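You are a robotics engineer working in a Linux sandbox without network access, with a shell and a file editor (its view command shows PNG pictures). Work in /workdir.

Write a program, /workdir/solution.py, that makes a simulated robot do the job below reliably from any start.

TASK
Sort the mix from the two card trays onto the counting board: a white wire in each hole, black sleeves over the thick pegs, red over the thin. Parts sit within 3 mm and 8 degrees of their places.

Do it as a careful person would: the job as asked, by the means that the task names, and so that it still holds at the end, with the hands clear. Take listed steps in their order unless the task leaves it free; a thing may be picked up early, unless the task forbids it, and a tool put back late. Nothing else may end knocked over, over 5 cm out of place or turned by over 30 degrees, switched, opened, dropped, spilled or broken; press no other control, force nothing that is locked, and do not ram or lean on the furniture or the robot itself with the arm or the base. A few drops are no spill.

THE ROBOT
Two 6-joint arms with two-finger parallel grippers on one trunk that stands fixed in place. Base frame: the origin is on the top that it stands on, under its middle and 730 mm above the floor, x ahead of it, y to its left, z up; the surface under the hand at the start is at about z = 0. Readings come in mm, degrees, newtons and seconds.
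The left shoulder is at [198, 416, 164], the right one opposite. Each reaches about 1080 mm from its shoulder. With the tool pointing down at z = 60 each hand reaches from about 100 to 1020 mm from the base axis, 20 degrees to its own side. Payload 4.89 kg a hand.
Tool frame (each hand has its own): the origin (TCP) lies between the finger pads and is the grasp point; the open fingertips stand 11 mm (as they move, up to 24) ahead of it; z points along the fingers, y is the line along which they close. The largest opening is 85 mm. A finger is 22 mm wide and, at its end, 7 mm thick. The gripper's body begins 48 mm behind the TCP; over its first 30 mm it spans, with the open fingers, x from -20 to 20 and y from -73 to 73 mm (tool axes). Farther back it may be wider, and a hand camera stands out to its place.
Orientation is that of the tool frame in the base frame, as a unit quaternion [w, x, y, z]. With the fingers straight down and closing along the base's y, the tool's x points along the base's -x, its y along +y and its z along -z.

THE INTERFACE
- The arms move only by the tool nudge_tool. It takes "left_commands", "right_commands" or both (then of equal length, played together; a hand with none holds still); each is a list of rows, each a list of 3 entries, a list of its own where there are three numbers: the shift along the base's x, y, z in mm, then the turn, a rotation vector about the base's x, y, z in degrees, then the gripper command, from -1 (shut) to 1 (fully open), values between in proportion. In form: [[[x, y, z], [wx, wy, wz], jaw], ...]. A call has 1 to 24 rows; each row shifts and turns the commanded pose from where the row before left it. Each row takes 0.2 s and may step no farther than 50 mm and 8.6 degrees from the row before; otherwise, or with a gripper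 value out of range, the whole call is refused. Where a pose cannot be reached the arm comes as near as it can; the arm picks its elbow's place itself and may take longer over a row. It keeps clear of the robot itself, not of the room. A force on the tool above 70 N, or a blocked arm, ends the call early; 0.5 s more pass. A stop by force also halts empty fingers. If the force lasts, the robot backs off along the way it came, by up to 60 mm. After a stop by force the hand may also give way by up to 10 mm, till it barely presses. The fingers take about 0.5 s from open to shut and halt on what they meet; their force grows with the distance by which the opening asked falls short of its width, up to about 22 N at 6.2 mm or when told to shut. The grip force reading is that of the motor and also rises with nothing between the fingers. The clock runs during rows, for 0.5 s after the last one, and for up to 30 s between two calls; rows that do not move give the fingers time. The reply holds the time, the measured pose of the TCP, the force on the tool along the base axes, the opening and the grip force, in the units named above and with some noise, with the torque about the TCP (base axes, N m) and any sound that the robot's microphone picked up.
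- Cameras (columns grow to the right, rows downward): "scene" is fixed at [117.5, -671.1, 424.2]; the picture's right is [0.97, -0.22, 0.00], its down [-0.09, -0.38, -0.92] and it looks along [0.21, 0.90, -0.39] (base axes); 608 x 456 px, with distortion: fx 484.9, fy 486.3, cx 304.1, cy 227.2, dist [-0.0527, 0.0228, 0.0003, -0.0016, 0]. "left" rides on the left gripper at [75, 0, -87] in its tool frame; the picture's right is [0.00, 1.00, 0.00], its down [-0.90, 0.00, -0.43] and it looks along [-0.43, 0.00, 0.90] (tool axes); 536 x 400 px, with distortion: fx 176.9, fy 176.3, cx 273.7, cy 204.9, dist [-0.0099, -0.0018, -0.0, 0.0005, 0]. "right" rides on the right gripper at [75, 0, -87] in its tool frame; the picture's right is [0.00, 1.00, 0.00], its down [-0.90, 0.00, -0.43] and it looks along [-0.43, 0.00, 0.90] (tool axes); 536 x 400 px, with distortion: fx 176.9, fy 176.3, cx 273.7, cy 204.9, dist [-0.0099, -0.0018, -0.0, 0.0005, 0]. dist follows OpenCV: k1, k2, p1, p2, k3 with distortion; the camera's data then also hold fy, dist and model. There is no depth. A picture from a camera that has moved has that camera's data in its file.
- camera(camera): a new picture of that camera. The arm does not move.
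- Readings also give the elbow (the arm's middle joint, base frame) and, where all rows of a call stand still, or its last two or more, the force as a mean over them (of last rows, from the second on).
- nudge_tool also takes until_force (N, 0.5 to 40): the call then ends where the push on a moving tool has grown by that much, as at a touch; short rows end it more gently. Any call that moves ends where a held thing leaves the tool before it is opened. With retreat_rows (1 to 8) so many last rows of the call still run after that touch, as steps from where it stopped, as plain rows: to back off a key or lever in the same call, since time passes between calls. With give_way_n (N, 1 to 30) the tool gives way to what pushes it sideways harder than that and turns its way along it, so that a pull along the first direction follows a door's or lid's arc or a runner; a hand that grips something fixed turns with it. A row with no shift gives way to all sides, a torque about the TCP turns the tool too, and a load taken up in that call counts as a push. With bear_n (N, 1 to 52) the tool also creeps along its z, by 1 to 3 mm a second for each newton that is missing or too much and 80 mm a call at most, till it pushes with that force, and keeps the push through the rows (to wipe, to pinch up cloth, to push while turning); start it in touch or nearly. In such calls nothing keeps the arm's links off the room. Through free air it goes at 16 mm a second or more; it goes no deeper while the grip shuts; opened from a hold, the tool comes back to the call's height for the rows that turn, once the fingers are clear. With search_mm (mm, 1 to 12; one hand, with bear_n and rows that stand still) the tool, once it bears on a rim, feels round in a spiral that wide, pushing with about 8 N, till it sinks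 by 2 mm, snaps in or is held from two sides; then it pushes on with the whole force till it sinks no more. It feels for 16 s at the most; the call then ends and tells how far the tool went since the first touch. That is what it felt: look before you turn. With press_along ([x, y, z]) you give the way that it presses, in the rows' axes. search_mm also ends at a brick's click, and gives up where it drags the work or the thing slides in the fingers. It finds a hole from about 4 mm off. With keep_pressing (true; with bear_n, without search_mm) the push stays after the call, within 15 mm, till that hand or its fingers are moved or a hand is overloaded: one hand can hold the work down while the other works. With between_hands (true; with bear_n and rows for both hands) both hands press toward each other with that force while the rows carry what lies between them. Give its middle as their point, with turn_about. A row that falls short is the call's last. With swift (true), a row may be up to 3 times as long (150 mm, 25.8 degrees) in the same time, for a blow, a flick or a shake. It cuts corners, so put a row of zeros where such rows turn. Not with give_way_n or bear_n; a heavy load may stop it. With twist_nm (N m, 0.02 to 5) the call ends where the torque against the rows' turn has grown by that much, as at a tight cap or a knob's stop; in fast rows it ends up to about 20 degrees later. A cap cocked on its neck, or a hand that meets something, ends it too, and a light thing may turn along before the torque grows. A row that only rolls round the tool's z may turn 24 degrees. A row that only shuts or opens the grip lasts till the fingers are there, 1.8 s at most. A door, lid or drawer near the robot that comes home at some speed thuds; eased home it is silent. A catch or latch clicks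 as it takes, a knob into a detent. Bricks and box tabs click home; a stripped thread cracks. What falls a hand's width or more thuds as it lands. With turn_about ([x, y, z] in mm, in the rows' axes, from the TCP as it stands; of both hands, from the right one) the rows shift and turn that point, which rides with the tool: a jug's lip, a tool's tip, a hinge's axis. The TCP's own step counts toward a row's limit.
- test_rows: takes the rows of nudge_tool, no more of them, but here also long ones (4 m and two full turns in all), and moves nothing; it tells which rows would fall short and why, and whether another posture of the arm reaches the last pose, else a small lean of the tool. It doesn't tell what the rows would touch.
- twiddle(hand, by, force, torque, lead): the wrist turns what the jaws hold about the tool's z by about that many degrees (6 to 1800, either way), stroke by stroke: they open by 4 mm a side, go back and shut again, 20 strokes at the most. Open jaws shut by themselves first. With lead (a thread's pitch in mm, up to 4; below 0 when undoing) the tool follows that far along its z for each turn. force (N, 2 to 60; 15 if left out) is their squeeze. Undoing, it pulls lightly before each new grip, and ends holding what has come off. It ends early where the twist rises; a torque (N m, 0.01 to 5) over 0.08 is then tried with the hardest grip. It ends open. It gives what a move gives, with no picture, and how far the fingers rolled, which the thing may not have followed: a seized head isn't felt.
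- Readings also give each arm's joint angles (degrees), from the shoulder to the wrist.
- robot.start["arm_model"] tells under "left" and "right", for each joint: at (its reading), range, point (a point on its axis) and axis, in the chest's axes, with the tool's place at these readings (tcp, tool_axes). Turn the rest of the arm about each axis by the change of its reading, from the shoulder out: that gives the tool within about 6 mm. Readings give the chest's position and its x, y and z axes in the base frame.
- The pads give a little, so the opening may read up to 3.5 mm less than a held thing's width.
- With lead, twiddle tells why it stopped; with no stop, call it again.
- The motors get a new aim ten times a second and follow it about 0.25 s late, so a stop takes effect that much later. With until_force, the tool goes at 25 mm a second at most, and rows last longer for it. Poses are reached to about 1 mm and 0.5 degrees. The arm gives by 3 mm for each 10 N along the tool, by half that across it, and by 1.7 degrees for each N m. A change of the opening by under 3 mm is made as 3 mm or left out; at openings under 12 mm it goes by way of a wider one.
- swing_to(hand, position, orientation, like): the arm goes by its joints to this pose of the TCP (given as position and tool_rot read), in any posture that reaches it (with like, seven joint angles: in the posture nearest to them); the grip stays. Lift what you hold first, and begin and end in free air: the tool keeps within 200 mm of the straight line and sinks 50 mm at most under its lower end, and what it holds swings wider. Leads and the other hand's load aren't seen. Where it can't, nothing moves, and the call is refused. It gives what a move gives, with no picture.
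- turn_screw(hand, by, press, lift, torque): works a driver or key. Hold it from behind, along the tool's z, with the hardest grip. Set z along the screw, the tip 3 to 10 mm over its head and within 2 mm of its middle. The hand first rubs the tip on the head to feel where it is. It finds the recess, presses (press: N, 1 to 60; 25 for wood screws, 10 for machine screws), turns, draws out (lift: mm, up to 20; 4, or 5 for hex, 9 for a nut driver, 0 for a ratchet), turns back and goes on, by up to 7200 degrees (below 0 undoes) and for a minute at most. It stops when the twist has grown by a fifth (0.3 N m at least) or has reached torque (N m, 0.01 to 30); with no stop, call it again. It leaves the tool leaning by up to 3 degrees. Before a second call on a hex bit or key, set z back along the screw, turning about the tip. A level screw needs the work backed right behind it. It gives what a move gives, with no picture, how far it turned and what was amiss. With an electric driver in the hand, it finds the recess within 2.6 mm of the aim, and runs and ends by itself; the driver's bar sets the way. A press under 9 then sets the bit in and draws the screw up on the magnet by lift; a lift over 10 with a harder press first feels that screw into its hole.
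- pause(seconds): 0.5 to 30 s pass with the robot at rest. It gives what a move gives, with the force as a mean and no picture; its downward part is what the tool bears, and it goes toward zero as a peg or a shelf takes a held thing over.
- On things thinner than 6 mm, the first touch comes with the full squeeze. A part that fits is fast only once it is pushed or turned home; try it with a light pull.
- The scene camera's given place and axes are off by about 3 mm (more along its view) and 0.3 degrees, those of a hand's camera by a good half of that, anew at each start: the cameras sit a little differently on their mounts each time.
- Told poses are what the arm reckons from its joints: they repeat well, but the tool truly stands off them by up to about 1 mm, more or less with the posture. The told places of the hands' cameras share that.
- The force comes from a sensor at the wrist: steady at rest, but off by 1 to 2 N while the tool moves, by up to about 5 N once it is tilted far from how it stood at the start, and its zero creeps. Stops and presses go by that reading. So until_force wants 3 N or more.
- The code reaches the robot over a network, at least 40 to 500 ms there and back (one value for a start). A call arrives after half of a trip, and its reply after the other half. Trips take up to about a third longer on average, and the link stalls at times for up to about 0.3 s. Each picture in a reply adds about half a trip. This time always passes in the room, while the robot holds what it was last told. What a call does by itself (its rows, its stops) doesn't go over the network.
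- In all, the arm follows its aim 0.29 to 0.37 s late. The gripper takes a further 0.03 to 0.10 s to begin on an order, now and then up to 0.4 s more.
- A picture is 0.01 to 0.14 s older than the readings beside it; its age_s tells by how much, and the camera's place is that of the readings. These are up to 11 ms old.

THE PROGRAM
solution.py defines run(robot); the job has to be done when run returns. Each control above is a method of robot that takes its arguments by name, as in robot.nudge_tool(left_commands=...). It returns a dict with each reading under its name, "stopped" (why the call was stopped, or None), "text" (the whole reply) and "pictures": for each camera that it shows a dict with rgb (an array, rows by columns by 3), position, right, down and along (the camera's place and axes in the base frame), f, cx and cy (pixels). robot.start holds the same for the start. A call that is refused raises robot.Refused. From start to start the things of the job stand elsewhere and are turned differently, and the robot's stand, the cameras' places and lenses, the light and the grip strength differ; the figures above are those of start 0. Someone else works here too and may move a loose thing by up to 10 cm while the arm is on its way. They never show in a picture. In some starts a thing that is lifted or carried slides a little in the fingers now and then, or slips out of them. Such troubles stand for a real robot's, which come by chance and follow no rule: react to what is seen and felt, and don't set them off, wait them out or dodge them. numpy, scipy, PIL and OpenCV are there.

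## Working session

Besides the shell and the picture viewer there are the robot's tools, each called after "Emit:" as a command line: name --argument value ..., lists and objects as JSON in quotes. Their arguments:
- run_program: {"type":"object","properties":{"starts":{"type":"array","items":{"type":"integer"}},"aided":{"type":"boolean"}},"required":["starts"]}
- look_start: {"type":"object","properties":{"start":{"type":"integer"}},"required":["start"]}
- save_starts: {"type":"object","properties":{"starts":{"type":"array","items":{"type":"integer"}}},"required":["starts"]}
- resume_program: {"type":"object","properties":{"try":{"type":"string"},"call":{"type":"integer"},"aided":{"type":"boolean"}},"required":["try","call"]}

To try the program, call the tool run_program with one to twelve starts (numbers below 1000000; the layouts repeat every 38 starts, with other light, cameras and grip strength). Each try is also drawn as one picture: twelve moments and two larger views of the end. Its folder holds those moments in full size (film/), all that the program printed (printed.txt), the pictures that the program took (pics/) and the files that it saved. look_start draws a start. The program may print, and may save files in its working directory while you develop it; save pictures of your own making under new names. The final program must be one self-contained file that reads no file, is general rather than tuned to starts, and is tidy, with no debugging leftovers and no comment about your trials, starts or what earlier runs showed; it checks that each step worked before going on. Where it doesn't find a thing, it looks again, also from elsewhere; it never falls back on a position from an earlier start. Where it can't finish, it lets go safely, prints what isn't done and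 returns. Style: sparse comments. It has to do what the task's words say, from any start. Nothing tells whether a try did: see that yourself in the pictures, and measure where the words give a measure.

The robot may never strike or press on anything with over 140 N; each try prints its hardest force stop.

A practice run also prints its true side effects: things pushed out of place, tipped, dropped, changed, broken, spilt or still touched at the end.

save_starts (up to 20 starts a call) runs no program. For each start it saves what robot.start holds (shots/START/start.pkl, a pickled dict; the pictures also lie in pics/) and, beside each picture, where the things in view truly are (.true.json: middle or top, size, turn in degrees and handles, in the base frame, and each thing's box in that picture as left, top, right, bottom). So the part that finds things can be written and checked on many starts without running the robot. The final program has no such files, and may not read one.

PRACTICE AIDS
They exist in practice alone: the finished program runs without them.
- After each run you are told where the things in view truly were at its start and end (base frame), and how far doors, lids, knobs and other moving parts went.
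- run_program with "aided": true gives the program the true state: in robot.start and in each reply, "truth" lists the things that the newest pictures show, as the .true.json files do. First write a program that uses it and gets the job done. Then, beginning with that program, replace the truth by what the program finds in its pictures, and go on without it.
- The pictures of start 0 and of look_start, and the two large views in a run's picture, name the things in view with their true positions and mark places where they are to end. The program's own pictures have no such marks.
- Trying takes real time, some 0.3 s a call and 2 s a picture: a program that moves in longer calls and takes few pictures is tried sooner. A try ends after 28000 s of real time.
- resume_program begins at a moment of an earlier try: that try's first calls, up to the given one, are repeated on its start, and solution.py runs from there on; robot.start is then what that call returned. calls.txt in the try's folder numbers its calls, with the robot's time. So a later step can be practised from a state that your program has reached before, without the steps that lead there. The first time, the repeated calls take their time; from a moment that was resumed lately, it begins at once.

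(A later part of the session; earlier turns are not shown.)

```bash
cd /workdir && cat src/c_vision.py
```

```text
# ---------------------------------------------------------------- vision

# Outlines of the gripper in a hand camera's picture (right half, as slopes from the optical axis).
SHUT_OUTLINE = np.array([(0, 0.35), (0, 0.06), (0.12, 0.06), (0.26, 0.26), (1.35, 0.92), (1.35, 1.3)])
OPEN_OUTLINE = np.array([(0.3, 0.6), (0.3, 0.1), (0.54, 0.1), (0.7, 0.35), (1.6, 0.9), (1.6, 1.3)])


class View:
    """A picture, white-balanced, with the pose of the camera that took it."""

    def __init__(self, picture, pose, opening, balance=1.0):
        self.rgb = (picture["rgb"] * balance).astype(np.float32)
        self.pose = pose
        self.focal = np.array([picture["f"], picture.get("fy", picture["f"])])
        self.middle = np.array([picture["cx"], picture["cy"]]) - 0.5
        self.distortion = picture.get("dist", np.zeros(5))
        half = OPEN_OUTLINE if opening > 70 else SHUT_OUTLINE + [max(opening - 3, 0) / 270, 0]
        outline = np.r_[half, half[::-1] * [-1, 1]] * self.focal + self.middle
        self.free = cv2.fillPoly(np.ones(self.rgb.shape[:2], np.float32), [outline.astype(np.int32)], 0)

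    def hide(self, spheres):
        """Leave out the pixels that these spheres cover."""
        rows, columns = self.free.shape
        slopes = (level_grid((2, 2), (columns, rows), 0, 4)[..., :2] - self.middle) / self.focal
        rays = unit(np.dstack([slopes, np.ones(slopes.shape[:2])]))
        centres = self.pose.local(spheres[:, :3])
        tangent = np.sqrt(np.maximum((centres**2).sum(1) - (spheres[:, 3] + 10) ** 2, 1))
        covered = (rays @ centres.T > tangent).any(2).T
        self.free[cv2.resize(np.uint8(covered), (columns, rows), interpolation=cv2.INTER_NEAREST) > 0] = 0

    def project(self, points):
        c = self.pose.local(points)
        depth = np.maximum(c[..., 2], 1e-3)
        x, y = np.clip(c[..., 0] / depth, -2.2, 2.2), np.clip(c[..., 1] / depth, -2.2, 2.2)
        k1, k2, p1, p2, k3 = self.distortion
        r2 = x * x + y * y
        gain = 1 + r2 * (k1 + r2 * (k2 + r2 * k3))
        bent = [x * gain + 2 * p1 * x * y + p2 * (r2 + 2 * x * x), y * gain + 2 * p2 * x * y + p1 * (r2 + 2 * y * y)]
        return np.stack(bent, -1) * self.focal + self.middle

    def sees(self, points):
        return sample(self.free, self.project(points)) > 0.99

    def look(self, points):
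        """Colours at these points, and which of them are in the picture and clear of the gripper."""
        pixels = self.project(points)
        return sample(self.rgb, pixels), sample(self.free, pixels) > 0.99


def sample(image, pixels):
    grid = np.asarray(pixels, np.float32).reshape(-1, pixels.shape[-2] if pixels.ndim > 1 else 1, 2)
    values = cv2.remap(image, grid, None, cv2.INTER_LINEAR)
    return values.reshape(pixels.shape[:-1] + image.shape[2:])


def level_grid(low, high, height, step):
    x, y = np.meshgrid(np.arange(low[0], high[0], step), np.arange(low[1], high[1], step), indexing="ij")
    return np.stack([x, y, np.full(x.shape, float(height))], -1)


def white_balance(views):
    """Gains that make the bench top grey."""
    grid = level_grid((100, -300), (550, 700), 0, 10)
    colours = np.concatenate([rgb[seen] for rgb, seen in (view.look(grid) for view in views)])
    colours = colours[(colours[:, 2] > np.median(colours[:, 2])) & (colours.max(1) < 252)]
    tint = np.median(colours / colours.mean(1, keepdims=True), axis=0)
    return 1 / tint


def edge_points(edges, spacing):
    """Points along edges (start, end, way to the bright side), with those directions."""
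    rows = []
    for start, end, bright in np.array(edges, float):
        length = np.linalg.norm(end - start)
        margin = min(2.5, 0.25 * length) / length
        for share in np.linspace(margin, 1 - margin, max(3, int(length / spacing))):
            rows.append((start + share * (end - start), (end - start) / length, bright))
    return np.array(rows).transpose(1, 0, 2)


def brightness(rgb):
    return rgb[..., 1:].mean(-1)


def paleness(rgb):
    return 200 * rgb[..., 2] / (rgb[..., 0] + 5)


def find_edges(view, shade, points, along, bright, reach):
    """The strongest step to bright across each edge point: pixel, normal and whether one was found."""
    pixels = view.project(points)
    tangent = unit(view.project(points + 0.1 * along) - pixels + 1e-9)
    normal = tangent[:, ::-1] * [1, -1]
    normal *= np.sign(((view.project(points + 0.1 * bright) - pixels) * normal).sum(1, keepdims=True))
    steps = np.arange(-reach - 0.75, reach + 0.8, 0.25)
    grey = shade(view.rgb)
    probes = (pixels[:, None, None] + steps[:, None, None] * normal[:, None, None]
              + np.array([[-1], [0], [1]]) * tangent[:, None, None])
    profile = ndimage.map_coordinates(grey, [probes[..., 1], probes[..., 0]], mode="nearest").mean(2)
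    slope = profile[:, 6:] - profile[:, :-6]
    best = slope.argmax(1)
    found = (best > 0) & (best < slope.shape[1] - 1) & (slope.max(1) > 0.07 * profile.max(1) + 2)
    best = best.clip(1, slope.shape[1] - 2)
    before, peak, after = (slope[np.arange(len(best)), best + k] for k in (-1, 0, 1))
    offset = steps[best + 3] + 0.125 * (before - after) / np.minimum(before - 2 * peak + after, -1e-6)
    return pixels + offset[:, None] * normal, normal, found


def fit_edges(sightings, pose, spread, reaches, shade=brightness, masked=True):
    """Move a rigid thing until its edges (in its own axes, per view) meet those in the pictures.

    Returns the new pose and the share of edge points that agree with it."""
    change = np.zeros(6)
    for reach in reaches:
        now = pose.nudged(change)
        matches, tried = [], 0
        for view, (points, along, bright) in sightings:
            pixels, normal, found = find_edges(view, shade, now(points), along @ now.R.T, bright @ now.R.T, reach)
            seen = view.sees(now(points)) | (not masked)
            tried += seen.sum()
            matches.append((view, points[found & seen], pixels[found & seen], normal[found & seen]))

        def misses(change):
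            moved = pose.nudged(change)
            return np.concatenate([((v.project(moved(p)) - px) * n).sum(1) for v, p, px, n in matches])

        def cost(change):
            miss = misses(change) / (0.15 * reach)
            return np.r_[np.sign(miss) * np.sqrt(np.log1p(miss**2)), change / spread]

        change = least_squares(cost, change, x_scale=spread, max_nfev=15).x
    return pose.nudged(change), (np.abs(misses(change)) < 0.6).sum() / max(tried, 30)


def calibrate(views, opening):
    """The camera's pose in tool axes, from where the open fingertips show (views in tool axes)."""
    near, far, edges = 8.9, -10.5, []
    for s in (-1, 1):
        y = s * opening / 2
        edges += [((near, y + s, 0), (near, y + 6 * s, 0), Z), ((near, y, 0), (far, y, 0), Z),
                  ((far, y, 0), (far, y, -14), -s * Y)]
    tips = Pose(11.0 * Z, np.eye(3))
    sightings = [(view, edge_points(edges, 1.5)) for view in views]
    seen, share = fit_edges(sightings, tips, np.array([2, 2, 3, 0.02, 0.02, 0.02]), (5, 2.5, 1.5, 1.5), masked=False)
    return views[0].pose.moved(tips.p - seen.p), share


def box_outline(eye, low, high, sides):
    """Top edges of a box that stand against a brighter ground, as seen from eye."""
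    edges = []
    for axis, sign in sides:
        start, end = np.array([low[0], low[1], high[2]], float), np.array(high, float)
        start[axis] = end[axis] = (high if sign > 0 else low)[axis]
        if sign * (eye[axis] - start[axis]) > 0:
            start[2] = end[2] = low[2]
        edges.append((start, end, sign * np.eye(3)[axis]))
    return edges


def tray_edges(eye):
    sides = [(0, -1), (0, 1), (1, -1), (1, 1)]
    return edge_points(box_outline(eye, [*-TRAY_HALF, 0], [*TRAY_HALF, TRAY_RIM], sides), 6)


def board_edges(eye):
    (x, y), top = BOARD_HALF, BOARD_TOP
    outline = box_outline(eye, [-x, -y, 0], [STRIP_FRONT - 25, y, top], [(0, -1), (1, -1), (1, 1)])
    outline += box_outline(eye, [STRIP_FRONT, -y, 0], [x, y, STRIP_TOP], [(0, 1), (1, -1), (1, 1)])
    edges = [edge for edge in outline if edge[0][2] > 0]
    edges += box_outline(eye, [STRIP_FRONT, -y, top], [x, y, STRIP_TOP], [(0, -1)])
    panels = [[(a, -50, top), (b, -50, top), (b, 50, top), (a, 50, top)] for a, b in LABELS]
    if STRIP_FRONT - eye[0] > 0.25 * eye[2]:
        panels.append([(STRIP_FRONT, s, z) for s, z in ((-50, 17), (-50, 31), (50, 31), (50, 17))])
    for corners in np.array(panels, float):
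        for a, b in zip(corners, np.roll(corners, 1, 0)):
            edges.append((a, b, unit(corners.mean(0) - (a + b) / 2)))
    return edge_points(edges, 4)


def fit_board(views, pose, spread, reaches):
    return fit_edges([(v, board_edges(pose.local(v.pose.p))) for v in views], pose, np.array(spread), reaches)


def refit_board(view, pose):
    return fit_board([view], pose, [2, 2, 2, 0.3, 0.3, 0.3], (4, 2, 1.5))


def fit_tray(views, pose):
    sightings = [(v, tray_edges(pose.local(v.pose.p))) for v in views]
    return fit_edges(sightings, pose, np.array([6, 6, 0.01, 0.01, 0.01, 3]), (4, 2.5, 2), paleness)


def board_tints(x, y):
    tints = np.zeros(x.shape + (2,), np.float32)
    on = (abs(x) < BOARD_HALF[0]) & (abs(y) < BOARD_HALF[1])
    tints[on] = 0.27, 0.12
    tints[on & (x > STRIP_FRONT)] = 0.30, 0.22
    for a, b in LABELS:
        tints[(x > a) & (x < b) & (abs(y) < 50)] = 0.1, 0.05
    return tints, (abs(x) < BOARD_HALF[0] + 16) & (abs(y) < BOARD_HALF[1] + 16)


def tray_tints(x, y):
    on = (abs(x) < TRAY_HALF[0]) & (abs(y) < TRAY_HALF[1])
    return on[..., None] * np.float32([0.18, 0.06]), (abs(x) < TRAY_HALF[0] + 16) & (abs(y) < TRAY_HALF[1] + 16)


def match_tints(views, template, yaws, count):
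    """The best places on the bench for a flat pattern of brown tints."""
    step, half = 5.0, 38
    grid = level_grid((-120, -520), (860, 960), BOARD_TOP, step)
    total, weight = 0, 0
    for view in views:
        rgb, seen = view.look(grid)
        tints = (rgb[..., :1] - rgb[..., [2, 1]]) / (rgb.sum(2, keepdims=True) + 10)
        total, weight = total + tints.clip(0, 0.35) * seen[..., None], weight + seen[..., None]
    tints = np.float32(total / np.maximum(weight, 1))
    around = level_grid([-half * step] * 2, [half * step + 1] * 2, 0, step)
    scores = []
    for yaw in yaws:
        local = flat(0, 0, yaw).local(around)
        pattern, mask = template(local[..., 0], local[..., 1])
        mask = np.float32(mask)[..., None].repeat(2, 2)
        scores.append(-cv2.matchTemplate(tints, pattern, cv2.TM_SQDIFF, mask=mask) / (pattern**2).sum())
    scores, places = np.array(scores), grid[half:-half, half:-half]
    poses = []
    for _ in range(count):
        k, i, j = np.unravel_index(scores.argmax(), scores.shape)
        poses.append(flat(*places[i, j, :2], yaws[k]))
        scores[:, np.linalg.norm(places - places[i, j], axis=2) < 150] = -np.inf
    return poses


def spot_parts(view, kind, low, high, height):
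    """Lying parts of one kind in a rectangle of the bench: (centre, axis), the clearest first."""
    pad = 40
    grid = level_grid(np.subtract(low, pad), np.add(high, pad), height, 1.0)
    rgb, seen = view.look(grid)
    if not seen.any():
        return []
    score = cv2.GaussianBlur(rgb @ np.float32(kind.tint) / np.median(rgb[seen][:, 0]), (0, 0), 0.4 + kind.radius / 4)
    score[~seen] = np.nan
    rows, columns = score.shape
    half, flank = kind.length / 2, 1.25 * kind.radius + 3.5
    best = np.zeros((rows - 2 * pad, columns - 2 * pad))
    azimuths = np.zeros_like(best)
    for azimuth in np.arange(0, 180, 4 if kind is WIRE else 12):
        axes = turn(azimuth * Z)[:2, :2]

        def at(along, across):
            i, j = (axes @ [along, across]).round().astype(int) + pad
            return score[i:i + best.shape[0], j:j + best.shape[1]]

        stations = np.linspace(-1, 1, 5) * (half - 4)
        inside = np.sort([at(s, 0) for s in stations], axis=0)
        around = [sum(at(s, side * flank) for s in stations[::2]) / 3 for side in (-1, 1)]
        around += [at(side * (half + flank - 1), 0) for side in (-1, 1)]
        contrast = np.nan_to_num(inside[:2].mean(0) - np.max(around, axis=0) + 0 * inside[-1])
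        azimuths[contrast > best] = azimuth
        best = np.maximum(best, contrast)
    found = []
    while best.max() > 0.12 and len(found) < 20:
        i, j = np.unravel_index(best.argmax(), best.shape)
        found.append((grid[i + pad, j + pad], heading(azimuths[i, j])))
        cv2.circle(best, (int(j), int(i)), 14, 0, -1)
    return found


def outline_distance(view, kind, centre, axis, pixels):
    """Signed distance of pixels from the outline of a part (negative inside)."""
    across = unit(np.cross(axis, centre - view.pose.p))
    angles = np.linspace(0, 2 * np.pi, 20, endpoint=False)[:, None]
    ring = kind.radius * (np.cos(angles) * across + np.sin(angles) * np.cross(axis, across))
    rims = view.project(np.r_[ring + axis * kind.length / 2, ring - axis * kind.length / 2] + centre)
    hull = rims[cv2.convexHull(np.float32(rims), returnPoints=False)[:, 0]]
    normals = unit((np.roll(hull, -1, 0) - hull)[:, ::-1] * [1, -1] + 1e-12)
    return (pixels @ normals.T - (hull * normals).sum(1)).max(1)


def fit_part(view, kind, place, spread, blurs=(2.0, 0.8)):
    """Fit the outline of a part, whose centre and axis are place(change), to the picture.

    Returns the change, the contrast to the ground and the share of variation that the outline explains."""
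    change = np.zeros(len(spread))
    for blur in blurs:
        centre, axis = place(change)
        ends = view.project(centre + np.outer([-0.5, 0.5], axis * kind.length))
        margin = 3 + 2.5 * blur
        size = margin + 2 + 1.5 * kind.radius * view.focal[0] / np.linalg.norm(centre - view.pose.p)
        low, high = np.maximum(ends.min(0) - size, 0), np.minimum(ends.max(0) + size, view.free.shape[::-1])
        pixels = level_grid(low.astype(int), high.astype(int), 0, 1)[..., :2].reshape(-1, 2)
        pixels = pixels[outline_distance(view, kind, centre, axis, pixels) < margin]
        column, row = pixels.astype(int).T
        usable = view.free[row, column] > 0
        if usable.sum() < max(20, 0.6 * len(usable)):
            return change, 0.0, 0.0
        pixels, column, row = pixels[usable], column[usable], row[usable]
        image = cv2.GaussianBlur(view.rgb @ np.float32(kind.tint), (0, 0), max(blur - 0.6, 0.1))
        score = image[row, column] / np.percentile(view.rgb[row, column, 0], 75)
        score -= score.mean()

        def explain(change):
            cover = ndtr(-outline_distance(view, kind, *place(change), pixels) / blur)
            cover -= cover.mean()
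            contrast = max(cover @ score, 0) / (cover @ cover + 1e-9)
            return contrast, score - contrast * cover

        def cost(change):
            return np.r_[explain(change)[1] / score.std(), change / spread]

        change = least_squares(cost, change, x_scale=spread, max_nfev=15).x
    contrast, rest = explain(change)
    return change, contrast, 1 - rest.var() / score.var()


def fit_loose(view, part, blurs=(2.0, 0.8)):
    def place(change):
        return part.centre + [change[0], change[1], 0], turn(change[2] * Z) @ part.axis

    change, contrast, explained = fit_part(view, part.kind, place, np.array([4.0, 4.0, 15.0]), blurs)
    return Part(part.kind, *place(change)), contrast, explained


def gauge(view, tool, load):
    """A held sleeve, in tool axes, as the picture shows it from its bore and its lower end; None if they don't show."""
    eye, kind, step = tool.local(view.pose.p) * [1, 0, 1], load.kind, 0.05
    pinch = load.centre + (kind.holds[0] - 2 - kind.length / 2) * load.axis

    def moved(change):
        rotation = turn(change[2] * Y)
        shift = change[0] * load.axis + change[1] * np.cross(Y, load.axis)
        return Part(kind, pinch + rotation @ (load.centre - pinch) + shift, rotation @ load.axis)

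    def sights(part):
        rim = kind.radius * np.cross(Y, part.axis)
        rays = np.array([2 * part.centre - part.tip, part.tip + rim, part.tip - rim]) - eye
        angles = np.degrees(np.arctan2(-rays[:, 0], rays[:, 2]))
        return np.array([angles[0], angles[1:].max()])

    def around(centre, offset):
        return np.interp(centre + offset, angles, profile)

    angles = np.arange(15, 58, step)
    rays = turn(-angles[:, None] * Y)[:, :, 2]
    points = eye + 120 * rays[:, None] + np.linspace(-0.3, 0.3, 5)[:, None] * kind.radius * Y
    profile = ndimage.gaussian_filter1d(sample(view.rgb, view.project(tool(points)))[..., 1].mean(1), 0.2 / step)
    offsets, wall = np.arange(-4, 4, step), 0.38 * kind.radius
    bores, ends = sights(load)[:, None] + offsets
    darkness = np.log((np.minimum(around(bores, -wall), around(bores, wall)) + 10) / (around(bores, 0) + 10))
    bore = (darkness - 0.02 * offsets**2).argmax()
    rise = (around(ends, 0.5) - around(ends, -0.5)) / around(ends, 1).max() * (ends > bores[bore] + 1.8 * wall)
    end = (rise - 0.02 * offsets**2).argmax()
    gauge.debug = darkness[bore], rise[end], offsets[bore], offsets[end]
    if darkness[bore] < 0.2 or rise[end] < 0.1:
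        return None
    seen, spread = np.array([bores[bore], ends[end]]), np.array([2.0, 0.8, 4.0])
    return moved(least_squares(lambda c: np.r_[(sights(moved(c)) - seen) / 0.15, c / spread], np.zeros(3)).x)


def wire_shows(view, board, slot):
    """Whether a thin line rises out of this hole."""
    mouth = board(slot.at(STRIP_TOP))
    across = unit(np.cross(Z, mouth - view.pose.p))
    offsets, slants = np.meshgrid(np.arange(-2, 2.1, 0.5), np.arange(-0.12, 0.13, 0.03))
    heights = np.array([4, 6, 8, 10, 12])[:, None, None]
    line = mouth + heights[..., None] * Z + (offsets + heights * slants)[..., None] * across
    wire, left, right = (np.log(view.look(line + side * 3.5 * across)[0] + 10) for side in (0, -1, 1))
    wire_shows.debug = np.sqrt(np.median(((wire - left) * (wire - right)).sum(-1), axis=0).max().clip(0))
    return wire_shows.debug > 0.15


def is_seated(view, board, slot):
    if slot.kind is WIRE:
        return wire_shows(view, board, slot)
    seated = Part(slot.kind, board(slot.at(BOARD_TOP + slot.kind.length / 2)), -Z)
    seen, contrast, explained = fit_loose(view, seated)
    is_seated.debug = contrast, explained, np.linalg.norm(seen.centre - seated.centre)
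    return (explained > 0.55 and contrast > (0.3 if slot.kind is BLACK else 0.15)
            and np.linalg.norm(seen.centre - seated.centre) < 3.5)


def tall_points(first, second):
    """Edge points of whatever stands high on the bench, by stereo between two views."""
    eye = first.pose.p
    ground = level_grid(eye[:2] - [200, 600], eye[:2] + [900, 600], 0, 4.0)
    heights = eye[2] * (1 - 1 / np.linspace(1, eye[2] / (eye[2] - CARD_HEIGHT), 50))

    def texture(view):
        grey = np.log(view.rgb.mean(2) + 15)
        return np.dstack([cv2.GaussianBlur(grey, (0, 0), 0.9) - cv2.GaussianBlur(grey, (0, 0), 3), view.free])

    def mean(image):
        return cv2.blur(image, (7, 7))

    own, free = np.moveaxis(sample(texture(first), first.project(ground)), -1, 0)
    keep = (mean(own * own) > 0.03**2) & (mean(free) > 0.99)
    image, scores = texture(second), []
    for height in heights:
        other, free = np.moveaxis(sample(image, second.project(eye + (ground - eye) * (1 - height / eye[2]))), -1, 0)
        scores.append((2 * mean(own * other) / (mean(own * own + other * other) + 1e-6) * (mean(free) > 0.99))[keep])
    scores = np.array(scores)
    best, top = scores.argmax(0), scores.max(0)
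    rival = np.where(abs(np.arange(len(heights))[:, None] - best) > 3, scores, -1).max(0)
    sure = (top > 0.85) & (rival < top - 0.15) & (heights[best] > 45)
    return eye + (ground[keep][sure] - eye) * (1 - heights[best[sure], None] / eye[2])


def find_card(points, facing):
    """The middle of the leaning card's foot and its half width (wider where its ends are in doubt)."""
    def depths(yaw):
        return points @ (heading(yaw) - np.tan(np.radians(CARD_LEAN)) * Z)

    yaws, bins = facing + np.arange(-45, 46), np.arange(0, 1000, 3)
    votes = np.array([np.convolve(np.histogram(depths(yaw), bins)[0], [1, 1, 1], "same") for yaw in yaws])
    k, i = np.unravel_index(votes.argmax(), votes.shape)
    if votes.max() < 300:
        return None
    foot = flat(*(bins[i] + 1.5) * heading(yaws[k])[:2], yaws[k])
    sideways = foot.local(points[abs(depths(yaws[k]) - bins[i] - 1.5) < 5])[:, 1]
    middles = np.arange(-900, 900, 5)
    held = (abs(sideways - middles[:, None]) < CARD_WIDTH / 2).sum(1)
    middles = middles[held >= 0.995 * held.max()]
    return Pose(foot(middles.mean() * Y), foot.R), (CARD_WIDTH + np.ptp(middles)) / 2


def never_bare(views, grid):
    """Where on the bench the views show something, but none of them the bare top."""
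    shown = bare = np.zeros(grid.shape[:2], bool)
    for view in views:
        rgb, seen = view.look(grid)
        light = rgb.mean(2)
        grey = np.ptp(rgb, axis=2) < 0.18 * light
        shown, bare = shown | seen, bare | (seen & grey & (light > 0.4 * np.median(light[seen & grey])))
    return shown & ~bare
```

```bash
cd /workdir && cat src/d_room.py src/e_hand.py
```

```text
# ---------------------------------------------------------------- the room and ways through it

SAFE_HEIGHT, WALL = 290.0, 395.0
MAP_LOW, MAP_HIGH, MAP_STEP = np.array([-100.0, -700.0]), np.array([1000.0, 1100.0]), 10.0
TRUNK = np.array([(0, 0, z, 55) for z in (0, 25, 50)]
                 + [(x, y, 96, 20) for x in np.linspace(-105, 65, 9) for y in (-20, 0, 20)]
                 + [(-5 - 0.22 * z, 0, 100 + z, 22) for z in range(0, 300, 25)], float)
WORK_GAP, TRAVEL_GAP = 1.0, 12.0


def box(frame, low, high):
    return Pose(frame(np.add(low, high) / 2), frame.R), np.subtract(high, low) / 2


def part_box(part):
    across = unit(np.cross(part.axis, X if abs(part.axis[2]) > 0.7 else Z))
    axes = np.stack([part.axis, across, np.cross(part.axis, across)], 1)
    return Pose(part.centre, axes), np.array([part.kind.length / 2, part.kind.radius, part.kind.radius])


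def box_distance(boxes, points):
    centres, axes, halves = (np.array(a) for a in zip(*[(f.p, f.R, half) for f, half in boxes]))
    local = (points @ np.hstack(axes)).reshape(points.shape[:-1] + (-1, 3)) - np.einsum("bi,bij->bj", centres, axes)
    excess = abs(local) - halves
    return (np.linalg.norm(excess.clip(0), axis=-1) + excess.max(-1).clip(None, 0)).min(-1)


def sphere_gap(centres, radii, others, other_radii):
    return (np.linalg.norm(centres[:, :, None] - others[..., None, :, :], axis=-1)
            - radii[:, None] - other_radii).min((1, 2))


def arm_spheres(side, q, width):
    """Centres (per row of q) and radii of the spheres of an arm, followed by those of its hand."""
    places, axes, centres = forward(side, q)
    hand = hand_spheres(width)
    centres = np.concatenate([centres, hand[:, :3] @ axes.transpose(0, 2, 1) + places[:, None]], 1)
    return centres, np.r_[TUBE_RADII, hand[:, 3]]


@dataclass(eq=False)
class Slot:
    kind: Kind
    y: float
    filled: bool = False
    misses: int = 0

    def at(self, height):
        return np.array([self.kind.row, self.y, height])


class Room:
    """What is known of the bench."""

    def __init__(self):
        self.board, self.card, self.clutter = None, None, None
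        self.trays, self.loose, self.missed = [], [], []
        self.slots = [Slot(kind, 42.0 * (i - (kind.count - 1) / 2)) for kind in KINDS for i in range(kind.count)]

    def seated(self, slot):
        return Part(slot.kind, self.board(slot.at(BOARD_TOP + slot.kind.length / 2)), -Z)

    def misses(self, part):
        """How often taking a part from about here has gone wrong."""
        return sum(p.kind is part.kind and np.linalg.norm(p.centre - part.centre) < 20 for p in self.missed)

    def vacant(self, kind):
        return [slot for slot in self.slots if slot.kind is kind and not slot.filled]

    def heights(self, points):
        """Of the board, the trays or the bench under these points."""
        x, y, _ = self.board.local(points).T
        heights = ((abs(x) < BOARD_HALF[0]) & (abs(y) < BOARD_HALF[1])) * np.where(x > STRIP_FRONT, STRIP_TOP, BOARD_TOP)
        for tray in self.trays:
            x, y, _ = abs(tray.local(points)).T
            outside = np.maximum(x - TRAY_HALF[0], y - TRAY_HALF[1])
            rail = (abs(x - RAIL_OFFSET) < RAIL_HALF[0]) & (y < RAIL_HALF[1])
            heights = np.select([outside > 0, outside > -2, rail], [heights, TRAY_RIM, RAIL_TOP], TRAY_FLOOR)
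        return heights

    def ground(self, point):
        return float(np.median(self.heights(point + 10 * turn(np.arange(0, 360, 24)[:, None] * Z)[:, :, 0])))

    def settle(self, kind, centre, axis):
        """A part as it would rest along this line: standing, lying, across rails or propped on an edge."""
        spot = centre * [1, 1, 0]
        if abs(axis[2]) > 0.9:
            return Part(kind, spot + (self.ground(spot) + kind.length / 2) * Z, -Z)
        level = unit(axis * [1, 1, 0])
        stations, slopes = np.linspace(-1, 1, 31) * (kind.length / 2 - 2), np.linspace(-0.6, 0.6, 61)
        rests = (self.heights(spot + np.outer(stations, level)) - np.outer(slopes, stations)).max(1)
        best = (rests + abs(slopes)).argmin()
        return Part(kind, spot + (rests[best] + kind.radius) * Z, unit(level + slopes[best] * Z))

    def hides(self, sight):
        """Whether a line of sight passes the card or a part that stands on the board."""
        boxes = self.card_boxes() + [part_box(self.seated(slot)) for slot in self.slots if slot.filled]
        return bool(boxes) and box_distance(boxes, sight).min() < 2

    def card_boxes(self):
        if not self.card:
            return []
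        foot, half = self.card
        face = foot @ Pose(0 * Z, turn(CARD_LEAN * Y))
        return [box(face, [-5, -half, 0], [40, half, CARD_HEIGHT / np.cos(np.radians(CARD_LEAN))]),
                box(foot, [90, -half, 0], [CARD_DEPTH, half, 0.75 * CARD_HEIGHT])]

    def boxes(self, skip=None):
        if self.clutter is None:
            return [box(flat(0, 0, 0), [280, -900, 0], [1200, 1200, SAFE_HEIGHT])]
        x, y = BOARD_HALF
        boxes = [box(self.board, [-x, -y, 0], [x, y, BOARD_TOP]),
                 box(self.board, [STRIP_FRONT, -y, 0], [x, y, STRIP_TOP]),
                 box(self.board, [WALL, -2000, 0], [WALL + 500, 2000, 2000])]
        for slot in self.slots:
            if slot.filled and slot is not skip:
                boxes.append(part_box(self.seated(slot)))
            elif slot.kind is not WIRE and slot is not skip:
                r = slot.kind.radius / 2 * (X + Y)
                boxes.append(box(self.board, slot.at(0) - r, slot.at(slot.kind.mouth) + r))
        x, y = TRAY_HALF + 2
        for tray in self.trays:
            boxes.append(box(tray, [-x, -y, 0], [x, y, TRAY_FLOOR]))
            for s in (-1, 1):
                boxes += [(Pose(tray([s * (x - 3), 0, 0]), tray.R), [3, y, TRAY_RIM + 1]),
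                          (Pose(tray([0, s * (y - 3), 0]), tray.R), [x, 3, TRAY_RIM + 1]),
                          (Pose(tray([s * RAIL_OFFSET, 0, 0]), tray.R), [*RAIL_HALF, RAIL_TOP])]
        return boxes + self.card_boxes() + [part_box(part) for part in self.loose if part is not skip]

    def map_clutter(self, views):
        """Take all that isn't bare bench or a known thing for something tall."""
        grid = level_grid(MAP_LOW, MAP_HIGH, 0, MAP_STEP)
        self.clutter = np.full(grid.shape[:2], 1e3)
        unknown = never_bare(views, grid) & (box_distance(self.boxes(), grid) > 35)
        unknown = ndimage.binary_opening(unknown, np.ones((4, 4)))
        if unknown.any():
            self.clutter = (ndimage.distance_transform_edt(~unknown) - 1) * MAP_STEP

    def distance(self, points, skip=None):
        gap = np.minimum(box_distance(self.boxes(skip), points), points[..., 2])
        if self.clutter is not None:
            cells = np.moveaxis((points[..., :2] - MAP_LOW) / MAP_STEP, -1, 0)
            beside = ndimage.map_coordinates(self.clutter, cells, order=1, mode="nearest")
            gap = np.minimum(gap, np.maximum(beside, points[..., 2] - SAFE_HEIGHT))
        return gap

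    def clearance(self, hand, q, width, skip=None, load=None):
        """For each row of joint angles: the least gap to the room, and to spare from the robot itself."""
        centres, radii = arm_spheres(hand.side, q, width)
        tube = np.r_[TUBE, np.full(len(radii) - len(TUBE), 8)]
        padded = radii + np.where(radii > 30, 10, np.where(radii > 10, 3, 0))
        moving = tube > 1
        gap = (self.distance(centres[:, moving], skip) - padded[moving]).min(1)
        if load is not None:
            places, axes, _ = forward(hand.side, q)
            points = load.centre + np.outer(np.linspace(-0.5, 0.5, 7), load.axis * load.kind.length)
            points = points @ axes.transpose(0, 2, 1) + places[:, None]
            gap = np.minimum(gap, self.distance(points, skip).min(1) - load.kind.radius)
        coarse = radii > 3
        far, grip = coarse & (tube > 5), coarse & (tube == 8)
        body = np.r_[TRUNK, hand.other.spheres()]
        own = [sphere_gap(centres[:, far], radii[far], centres[:, tube < 3], radii[tube < 3]) - 36,
               sphere_gap(centres[:, grip], radii[grip], centres[:, tube == 4], radii[tube == 4]) - 30,
               sphere_gap(centres[:, coarse], radii[coarse], body[:, :3], body[:, 3]) - 30]
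        return gap, np.min(own, axis=0)

    def gap_along(self, hand, poses, width, skip=None):
        """The least gap over these tool poses (far below 0 if out of reach), and how strained the arm is there."""
        q = []
        for pose in poses:
            q.append(inverse(hand.side, pose))
            if not in_range(q[-1]):
                return -1e3, 0.0
        q = np.array(q)
        gap, spare = self.clearance(hand, q, width, skip)
        slack = np.degrees(np.minimum(q - JOINT_RANGE[0], JOINT_RANGE[1] - q).min(0))
        strain = 0.1 * max(0, 15 - spare.min()) + 0.15 * (np.array([10, 10, 10, 10, 25, 15]) - slack).clip(0).sum()
        return (gap.min() if spare.min() > 0 else -1e3), strain

    def route(self, hand, start, goal, width, load=None):
        """Joint angles of a clear way between two tool poses, with the gap at each; or None."""
        side = hand.side
        first, last = inverse(side, start), inverse(side, goal)
        if first is None or not in_range(last):
            return None
        gap, spare = self.clearance(hand, np.array([first, last]), width, load=load)
        if gap[1] < 0 or spare[1] < -1:
            return None

        def clear(*corners):
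            if not all(q is first or in_range(q) for q in corners):
                return False
            path = joint_path(side, corners)
            for q in (path[::5], path):
                away = np.linalg.norm(forward(side, q)[0][:, None] - [start.p, goal.p], axis=2)
                gaps, spares = self.clearance(hand, q, width, load=load)
                if np.any(gaps < (gap + 0.15 * away - 1).min(1).clip(None, TRAVEL_GAP)) \
                        or spares.min() < min(spare.min(), 0) - 3:
                    return False
            return True

        plain = ([first, *(inverse(side, end.moved(height * Z)) for end in (start, goal) if height), last]
                 for height in (0, 30, 70, 130, 200))
        corners = next((c for c in plain if clear(*c)), None) or explore(first, last, inverse(side, hand.home), clear)
        if corners is None:
            return None
        path = joint_path(side, corners)
        return path, self.clearance(hand, path, width, load=load)[0]


def explore(first, last, home, clear, rng=np.random.default_rng(0)):
    """Grow random trees of joint angles from both ends until they meet; the corners of the way, or None."""
    def nearest(tree, q):
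        return min(tree, key=lambda chain: np.linalg.norm((chain[-1] - q) * [1, 1, 1, 0.5, 0.5, 0.25]))

    trees = [[first]], [[last]]
    for i in range(300):
        own, other = trees[i % 2], trees[1 - i % 2]
        target = rng.dirichlet([1, 1, 1]) @ [first, last, home] + rng.normal(size=6) * [0.3, 0.3, 0.3, 0.5, 0.5, 0.8]
        chain = nearest(own, target)
        new = chain[-1] + (target - chain[-1]) * rng.choice([0.15, 0.4, 1])
        if clear(chain[-1], new):
            own.append(chain + [new])
            if clear(new, nearest(other, new)[-1]):
                rest = (own[-1] + nearest(other, new)[::-1])[::-1 if i % 2 else 1]
                corners = [rest.pop(0)]
                while rest:
                    skipped = next((k for k in range(len(rest) - 1, 0, -1) if clear(corners[-1], rest[k])), 0)
                    corners, rest = corners + [rest[skipped]], rest[skipped + 1:]
                return corners
    return None


def joint_path(side, corners):
    """Joint angles through the corners, in steps of at most a third of what one row can take."""
    path = [corners[0]]
    for a, b in zip(corners, corners[1:]):
        places, axes, _ = forward(side, np.linspace(a, b, 21))
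        shift = np.linalg.norm(np.diff(places, axis=0), axis=1).max()
        angle = np.linalg.norm(turn_between(axes[:-1], axes[1:]), axis=1).max()
        path += list(np.linspace(a, b, 2 + int(20 * max(shift / 13, angle / 2.7)))[1:])


# ---------------------------------------------------------------- moving a hand

HOMES = {"left": (345, 540, 420), "right": (290, -250, 420)}


class Setback(Exception):
    """A step didn't work; the job looks again and goes on."""


class Slip(Setback):
    """What was held has left the fingers, or moved far in them."""


class Hand:
    def __init__(self, robot, reading, room, side):
        self.robot, self.reading, self.room, self.side = robot, reading, room, side
        self.other = None
        self.home = Pose(np.array(HOMES[side], float), leaning(0, 0))
        self.asked = 85.0
        self.load, self.origin = None, None
        self.balance = 1.0
        picture = robot.start["pictures"][side]
        axes = Rotation.from_matrix(np.array([picture[k] for k in ("right", "down", "along")]).T).as_matrix()
        self.mount = self.pose.inverse() @ Pose(np.array(picture["position"], float), axes)

    @property
    def pose(self):
        rotation = Rotation.from_quat(np.roll(self.reading[self.side + "_tool_rot"], -1))
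        return Pose(np.array(self.reading[self.side + "_position"], float), rotation.as_matrix())

    @property
    def width(self):
        return self.reading[self.side + "_gripper_width"]

    @property
    def force(self):
        return np.array(self.reading[self.side + "_force"], float)

    def spheres(self):
        joints = np.radians(np.delete(self.reading[self.side + "_joint angles"], 2))
        q = inverse(self.side, self.pose)
        centres, radii = arm_spheres(self.side, joints if q is None else q, self.width)
        return np.c_[centres[0], radii][radii > 3]

    def rows(self, poses, rest=0):
        jaw = float(np.clip(self.asked / 42.5 - 1, -1, 1))
        steps = [[(b.p - a.p).tolist(), turn_between(a.R, b.R).tolist(), jaw]
                 for a, b in zip([self.pose, *poses], poses)]
        return steps + [[[0, 0, 0], [0, 0, 0], jaw]] * rest

    def play(self, poses, rest=0, guard=None):
        """Go through the poses. With a guard (N), stop at a touch and tell whether there was one."""
        rows = self.rows(poses, rest)
        options = {"until_force": guard} if guard else {}
        for i in range(0, len(rows), 24):
            try:
                self.reading.update(self.robot.nudge_tool(**{self.side + "_commands": rows[i:i + 24]}, **options))
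            except self.robot.Refused as refusal:
                raise Setback(f"the {self.side} hand's move was refused") from refusal
            stopped = self.reading["stopped"]
            if stopped and "left the tool" in stopped:
                raise Slip(f"something slipped in the {self.side} hand")
            if stopped and guard and "force" in stopped:
                return True
            if stopped:
                raise Setback(f"{self.side} hand {stopped}")
        if poses and (np.linalg.norm(self.pose.p - poses[-1].p) > 5
                      or np.linalg.norm(turn_between(self.pose.R, poses[-1].R)) > 3):
            raise Setback(f"the {self.side} hand fell short")
        return False

    def grip(self, width):
        self.asked = width
        for _ in range(3):
            with suppress(Slip):
                self.play([], rest=4)
                break

    def holds(self, kind):
        if kind.squeeze:
            return self.reading[self.side + "_grip_force"] > 0.9 and self.width < 2 * kind.radius + 1.2
        return max(2 * kind.radius - 2.5, 1.4) < self.width < 2 * kind.radius + 1.2

    def take(self, kind):
        """Shut on a part and tell whether it is held. A flattened sleeve would jam on its peg: grip it anew."""
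        for _ in range(4):
            self.grip(kind.squeeze)
            held = self.holds(kind)
            if held and self.width > kind.squeeze:
                return True
            self.grip(kind.opening)
            if not held:
                break
        return False

    def let_go(self):
        self.grip(self.load.kind.opening)
        self.load = None

    def shift(self, way, step=25, **options):
        return self.play(line(self.pose, self.pose.moved(way), step), **options)

    def trim(self, point, aim):
        """Bring a point of the tool over the aim. The arm takes whole millimetres and half degrees."""
        for _ in range(3):
            pose = self.pose
            miss = (aim - pose(point)) * [1, 1, 0]
            if np.linalg.norm(miss) < 0.3:
                break
            shift = np.round(0.85 * miss)
            tilt = np.degrees(np.cross(Z, miss - shift) / (pose.R @ point)[2])
            self.play([pose.nudged(np.r_[shift, np.round(2 * tilt).clip(-1, 1) / 2])], rest=1)

    def reaches(self, poses):
        answer = self.robot.test_rows(**{self.side + "_commands": self.rows(poses)})
        return "fall short" not in answer["text"]

    def travel(self, goal, rest=2):
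        route = self.room.route(self, self.pose, goal, max(self.width, self.asked), self.load)
        if route is None:
            raise Setback(f"no clear way for the {self.side} hand")
        (path, gaps), poses, i = route, [], 0
        places, axes, _ = forward(self.side, path)
        while (i := i + int(np.clip(gaps[i:i + 4].min() / 8, 1, 3))) < len(path) - 1:
            poses.append(Pose(places[i], axes[i]))
        self.play(poses + [goal], rest)

    def go_home(self):
        if np.linalg.norm(self.pose.p - self.home.p) > 20:
            self.travel(self.home, rest=0)

    def snap(self):
        picture = self.robot.camera(camera=self.side)["pictures"][self.side]
        body = np.r_[TRUNK, self.other.spheres(), self.spheres()[:len(TUBE)][TUBE < 5]]
        return picture, self.pose, self.width, body

    def develop(self, picture, pose, width, body):
        view = View(picture, pose @ self.mount, width, self.balance)
        view.hide(body)
        return view

    def look(self):
        return self.develop(*self.snap())

    def adjust_camera(self, snaps):
        """Find the camera's true place and its colour cast from pictures taken with open fingers."""
        mount, share = calibrate([View(picture, self.mount, width) for picture, _, width, _ in snaps], snaps[0][2])
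        if share > 0.6:
            self.mount = mount
        self.balance = self.balance * white_balance([self.develop(*snap) for snap in snaps])
        return share > 0.6


def nearer_hand(hands, point):
    return min(hands, key=lambda hand: np.linalg.norm(point - SHOULDER * MIRROR[hand.side]))


def line(start, end, step):
    """Poses from start (left out) to end."""
    rotation = turn_between(start.R, end.R)
    count = int(max(np.linalg.norm(end.p - start.p) / step, np.linalg.norm(rotation) / 6) + 0.999) or 1
    return [start.nudged(np.r_[end.p - start.p, rotation] * (i + 1) / count) for i in range(count)]
```

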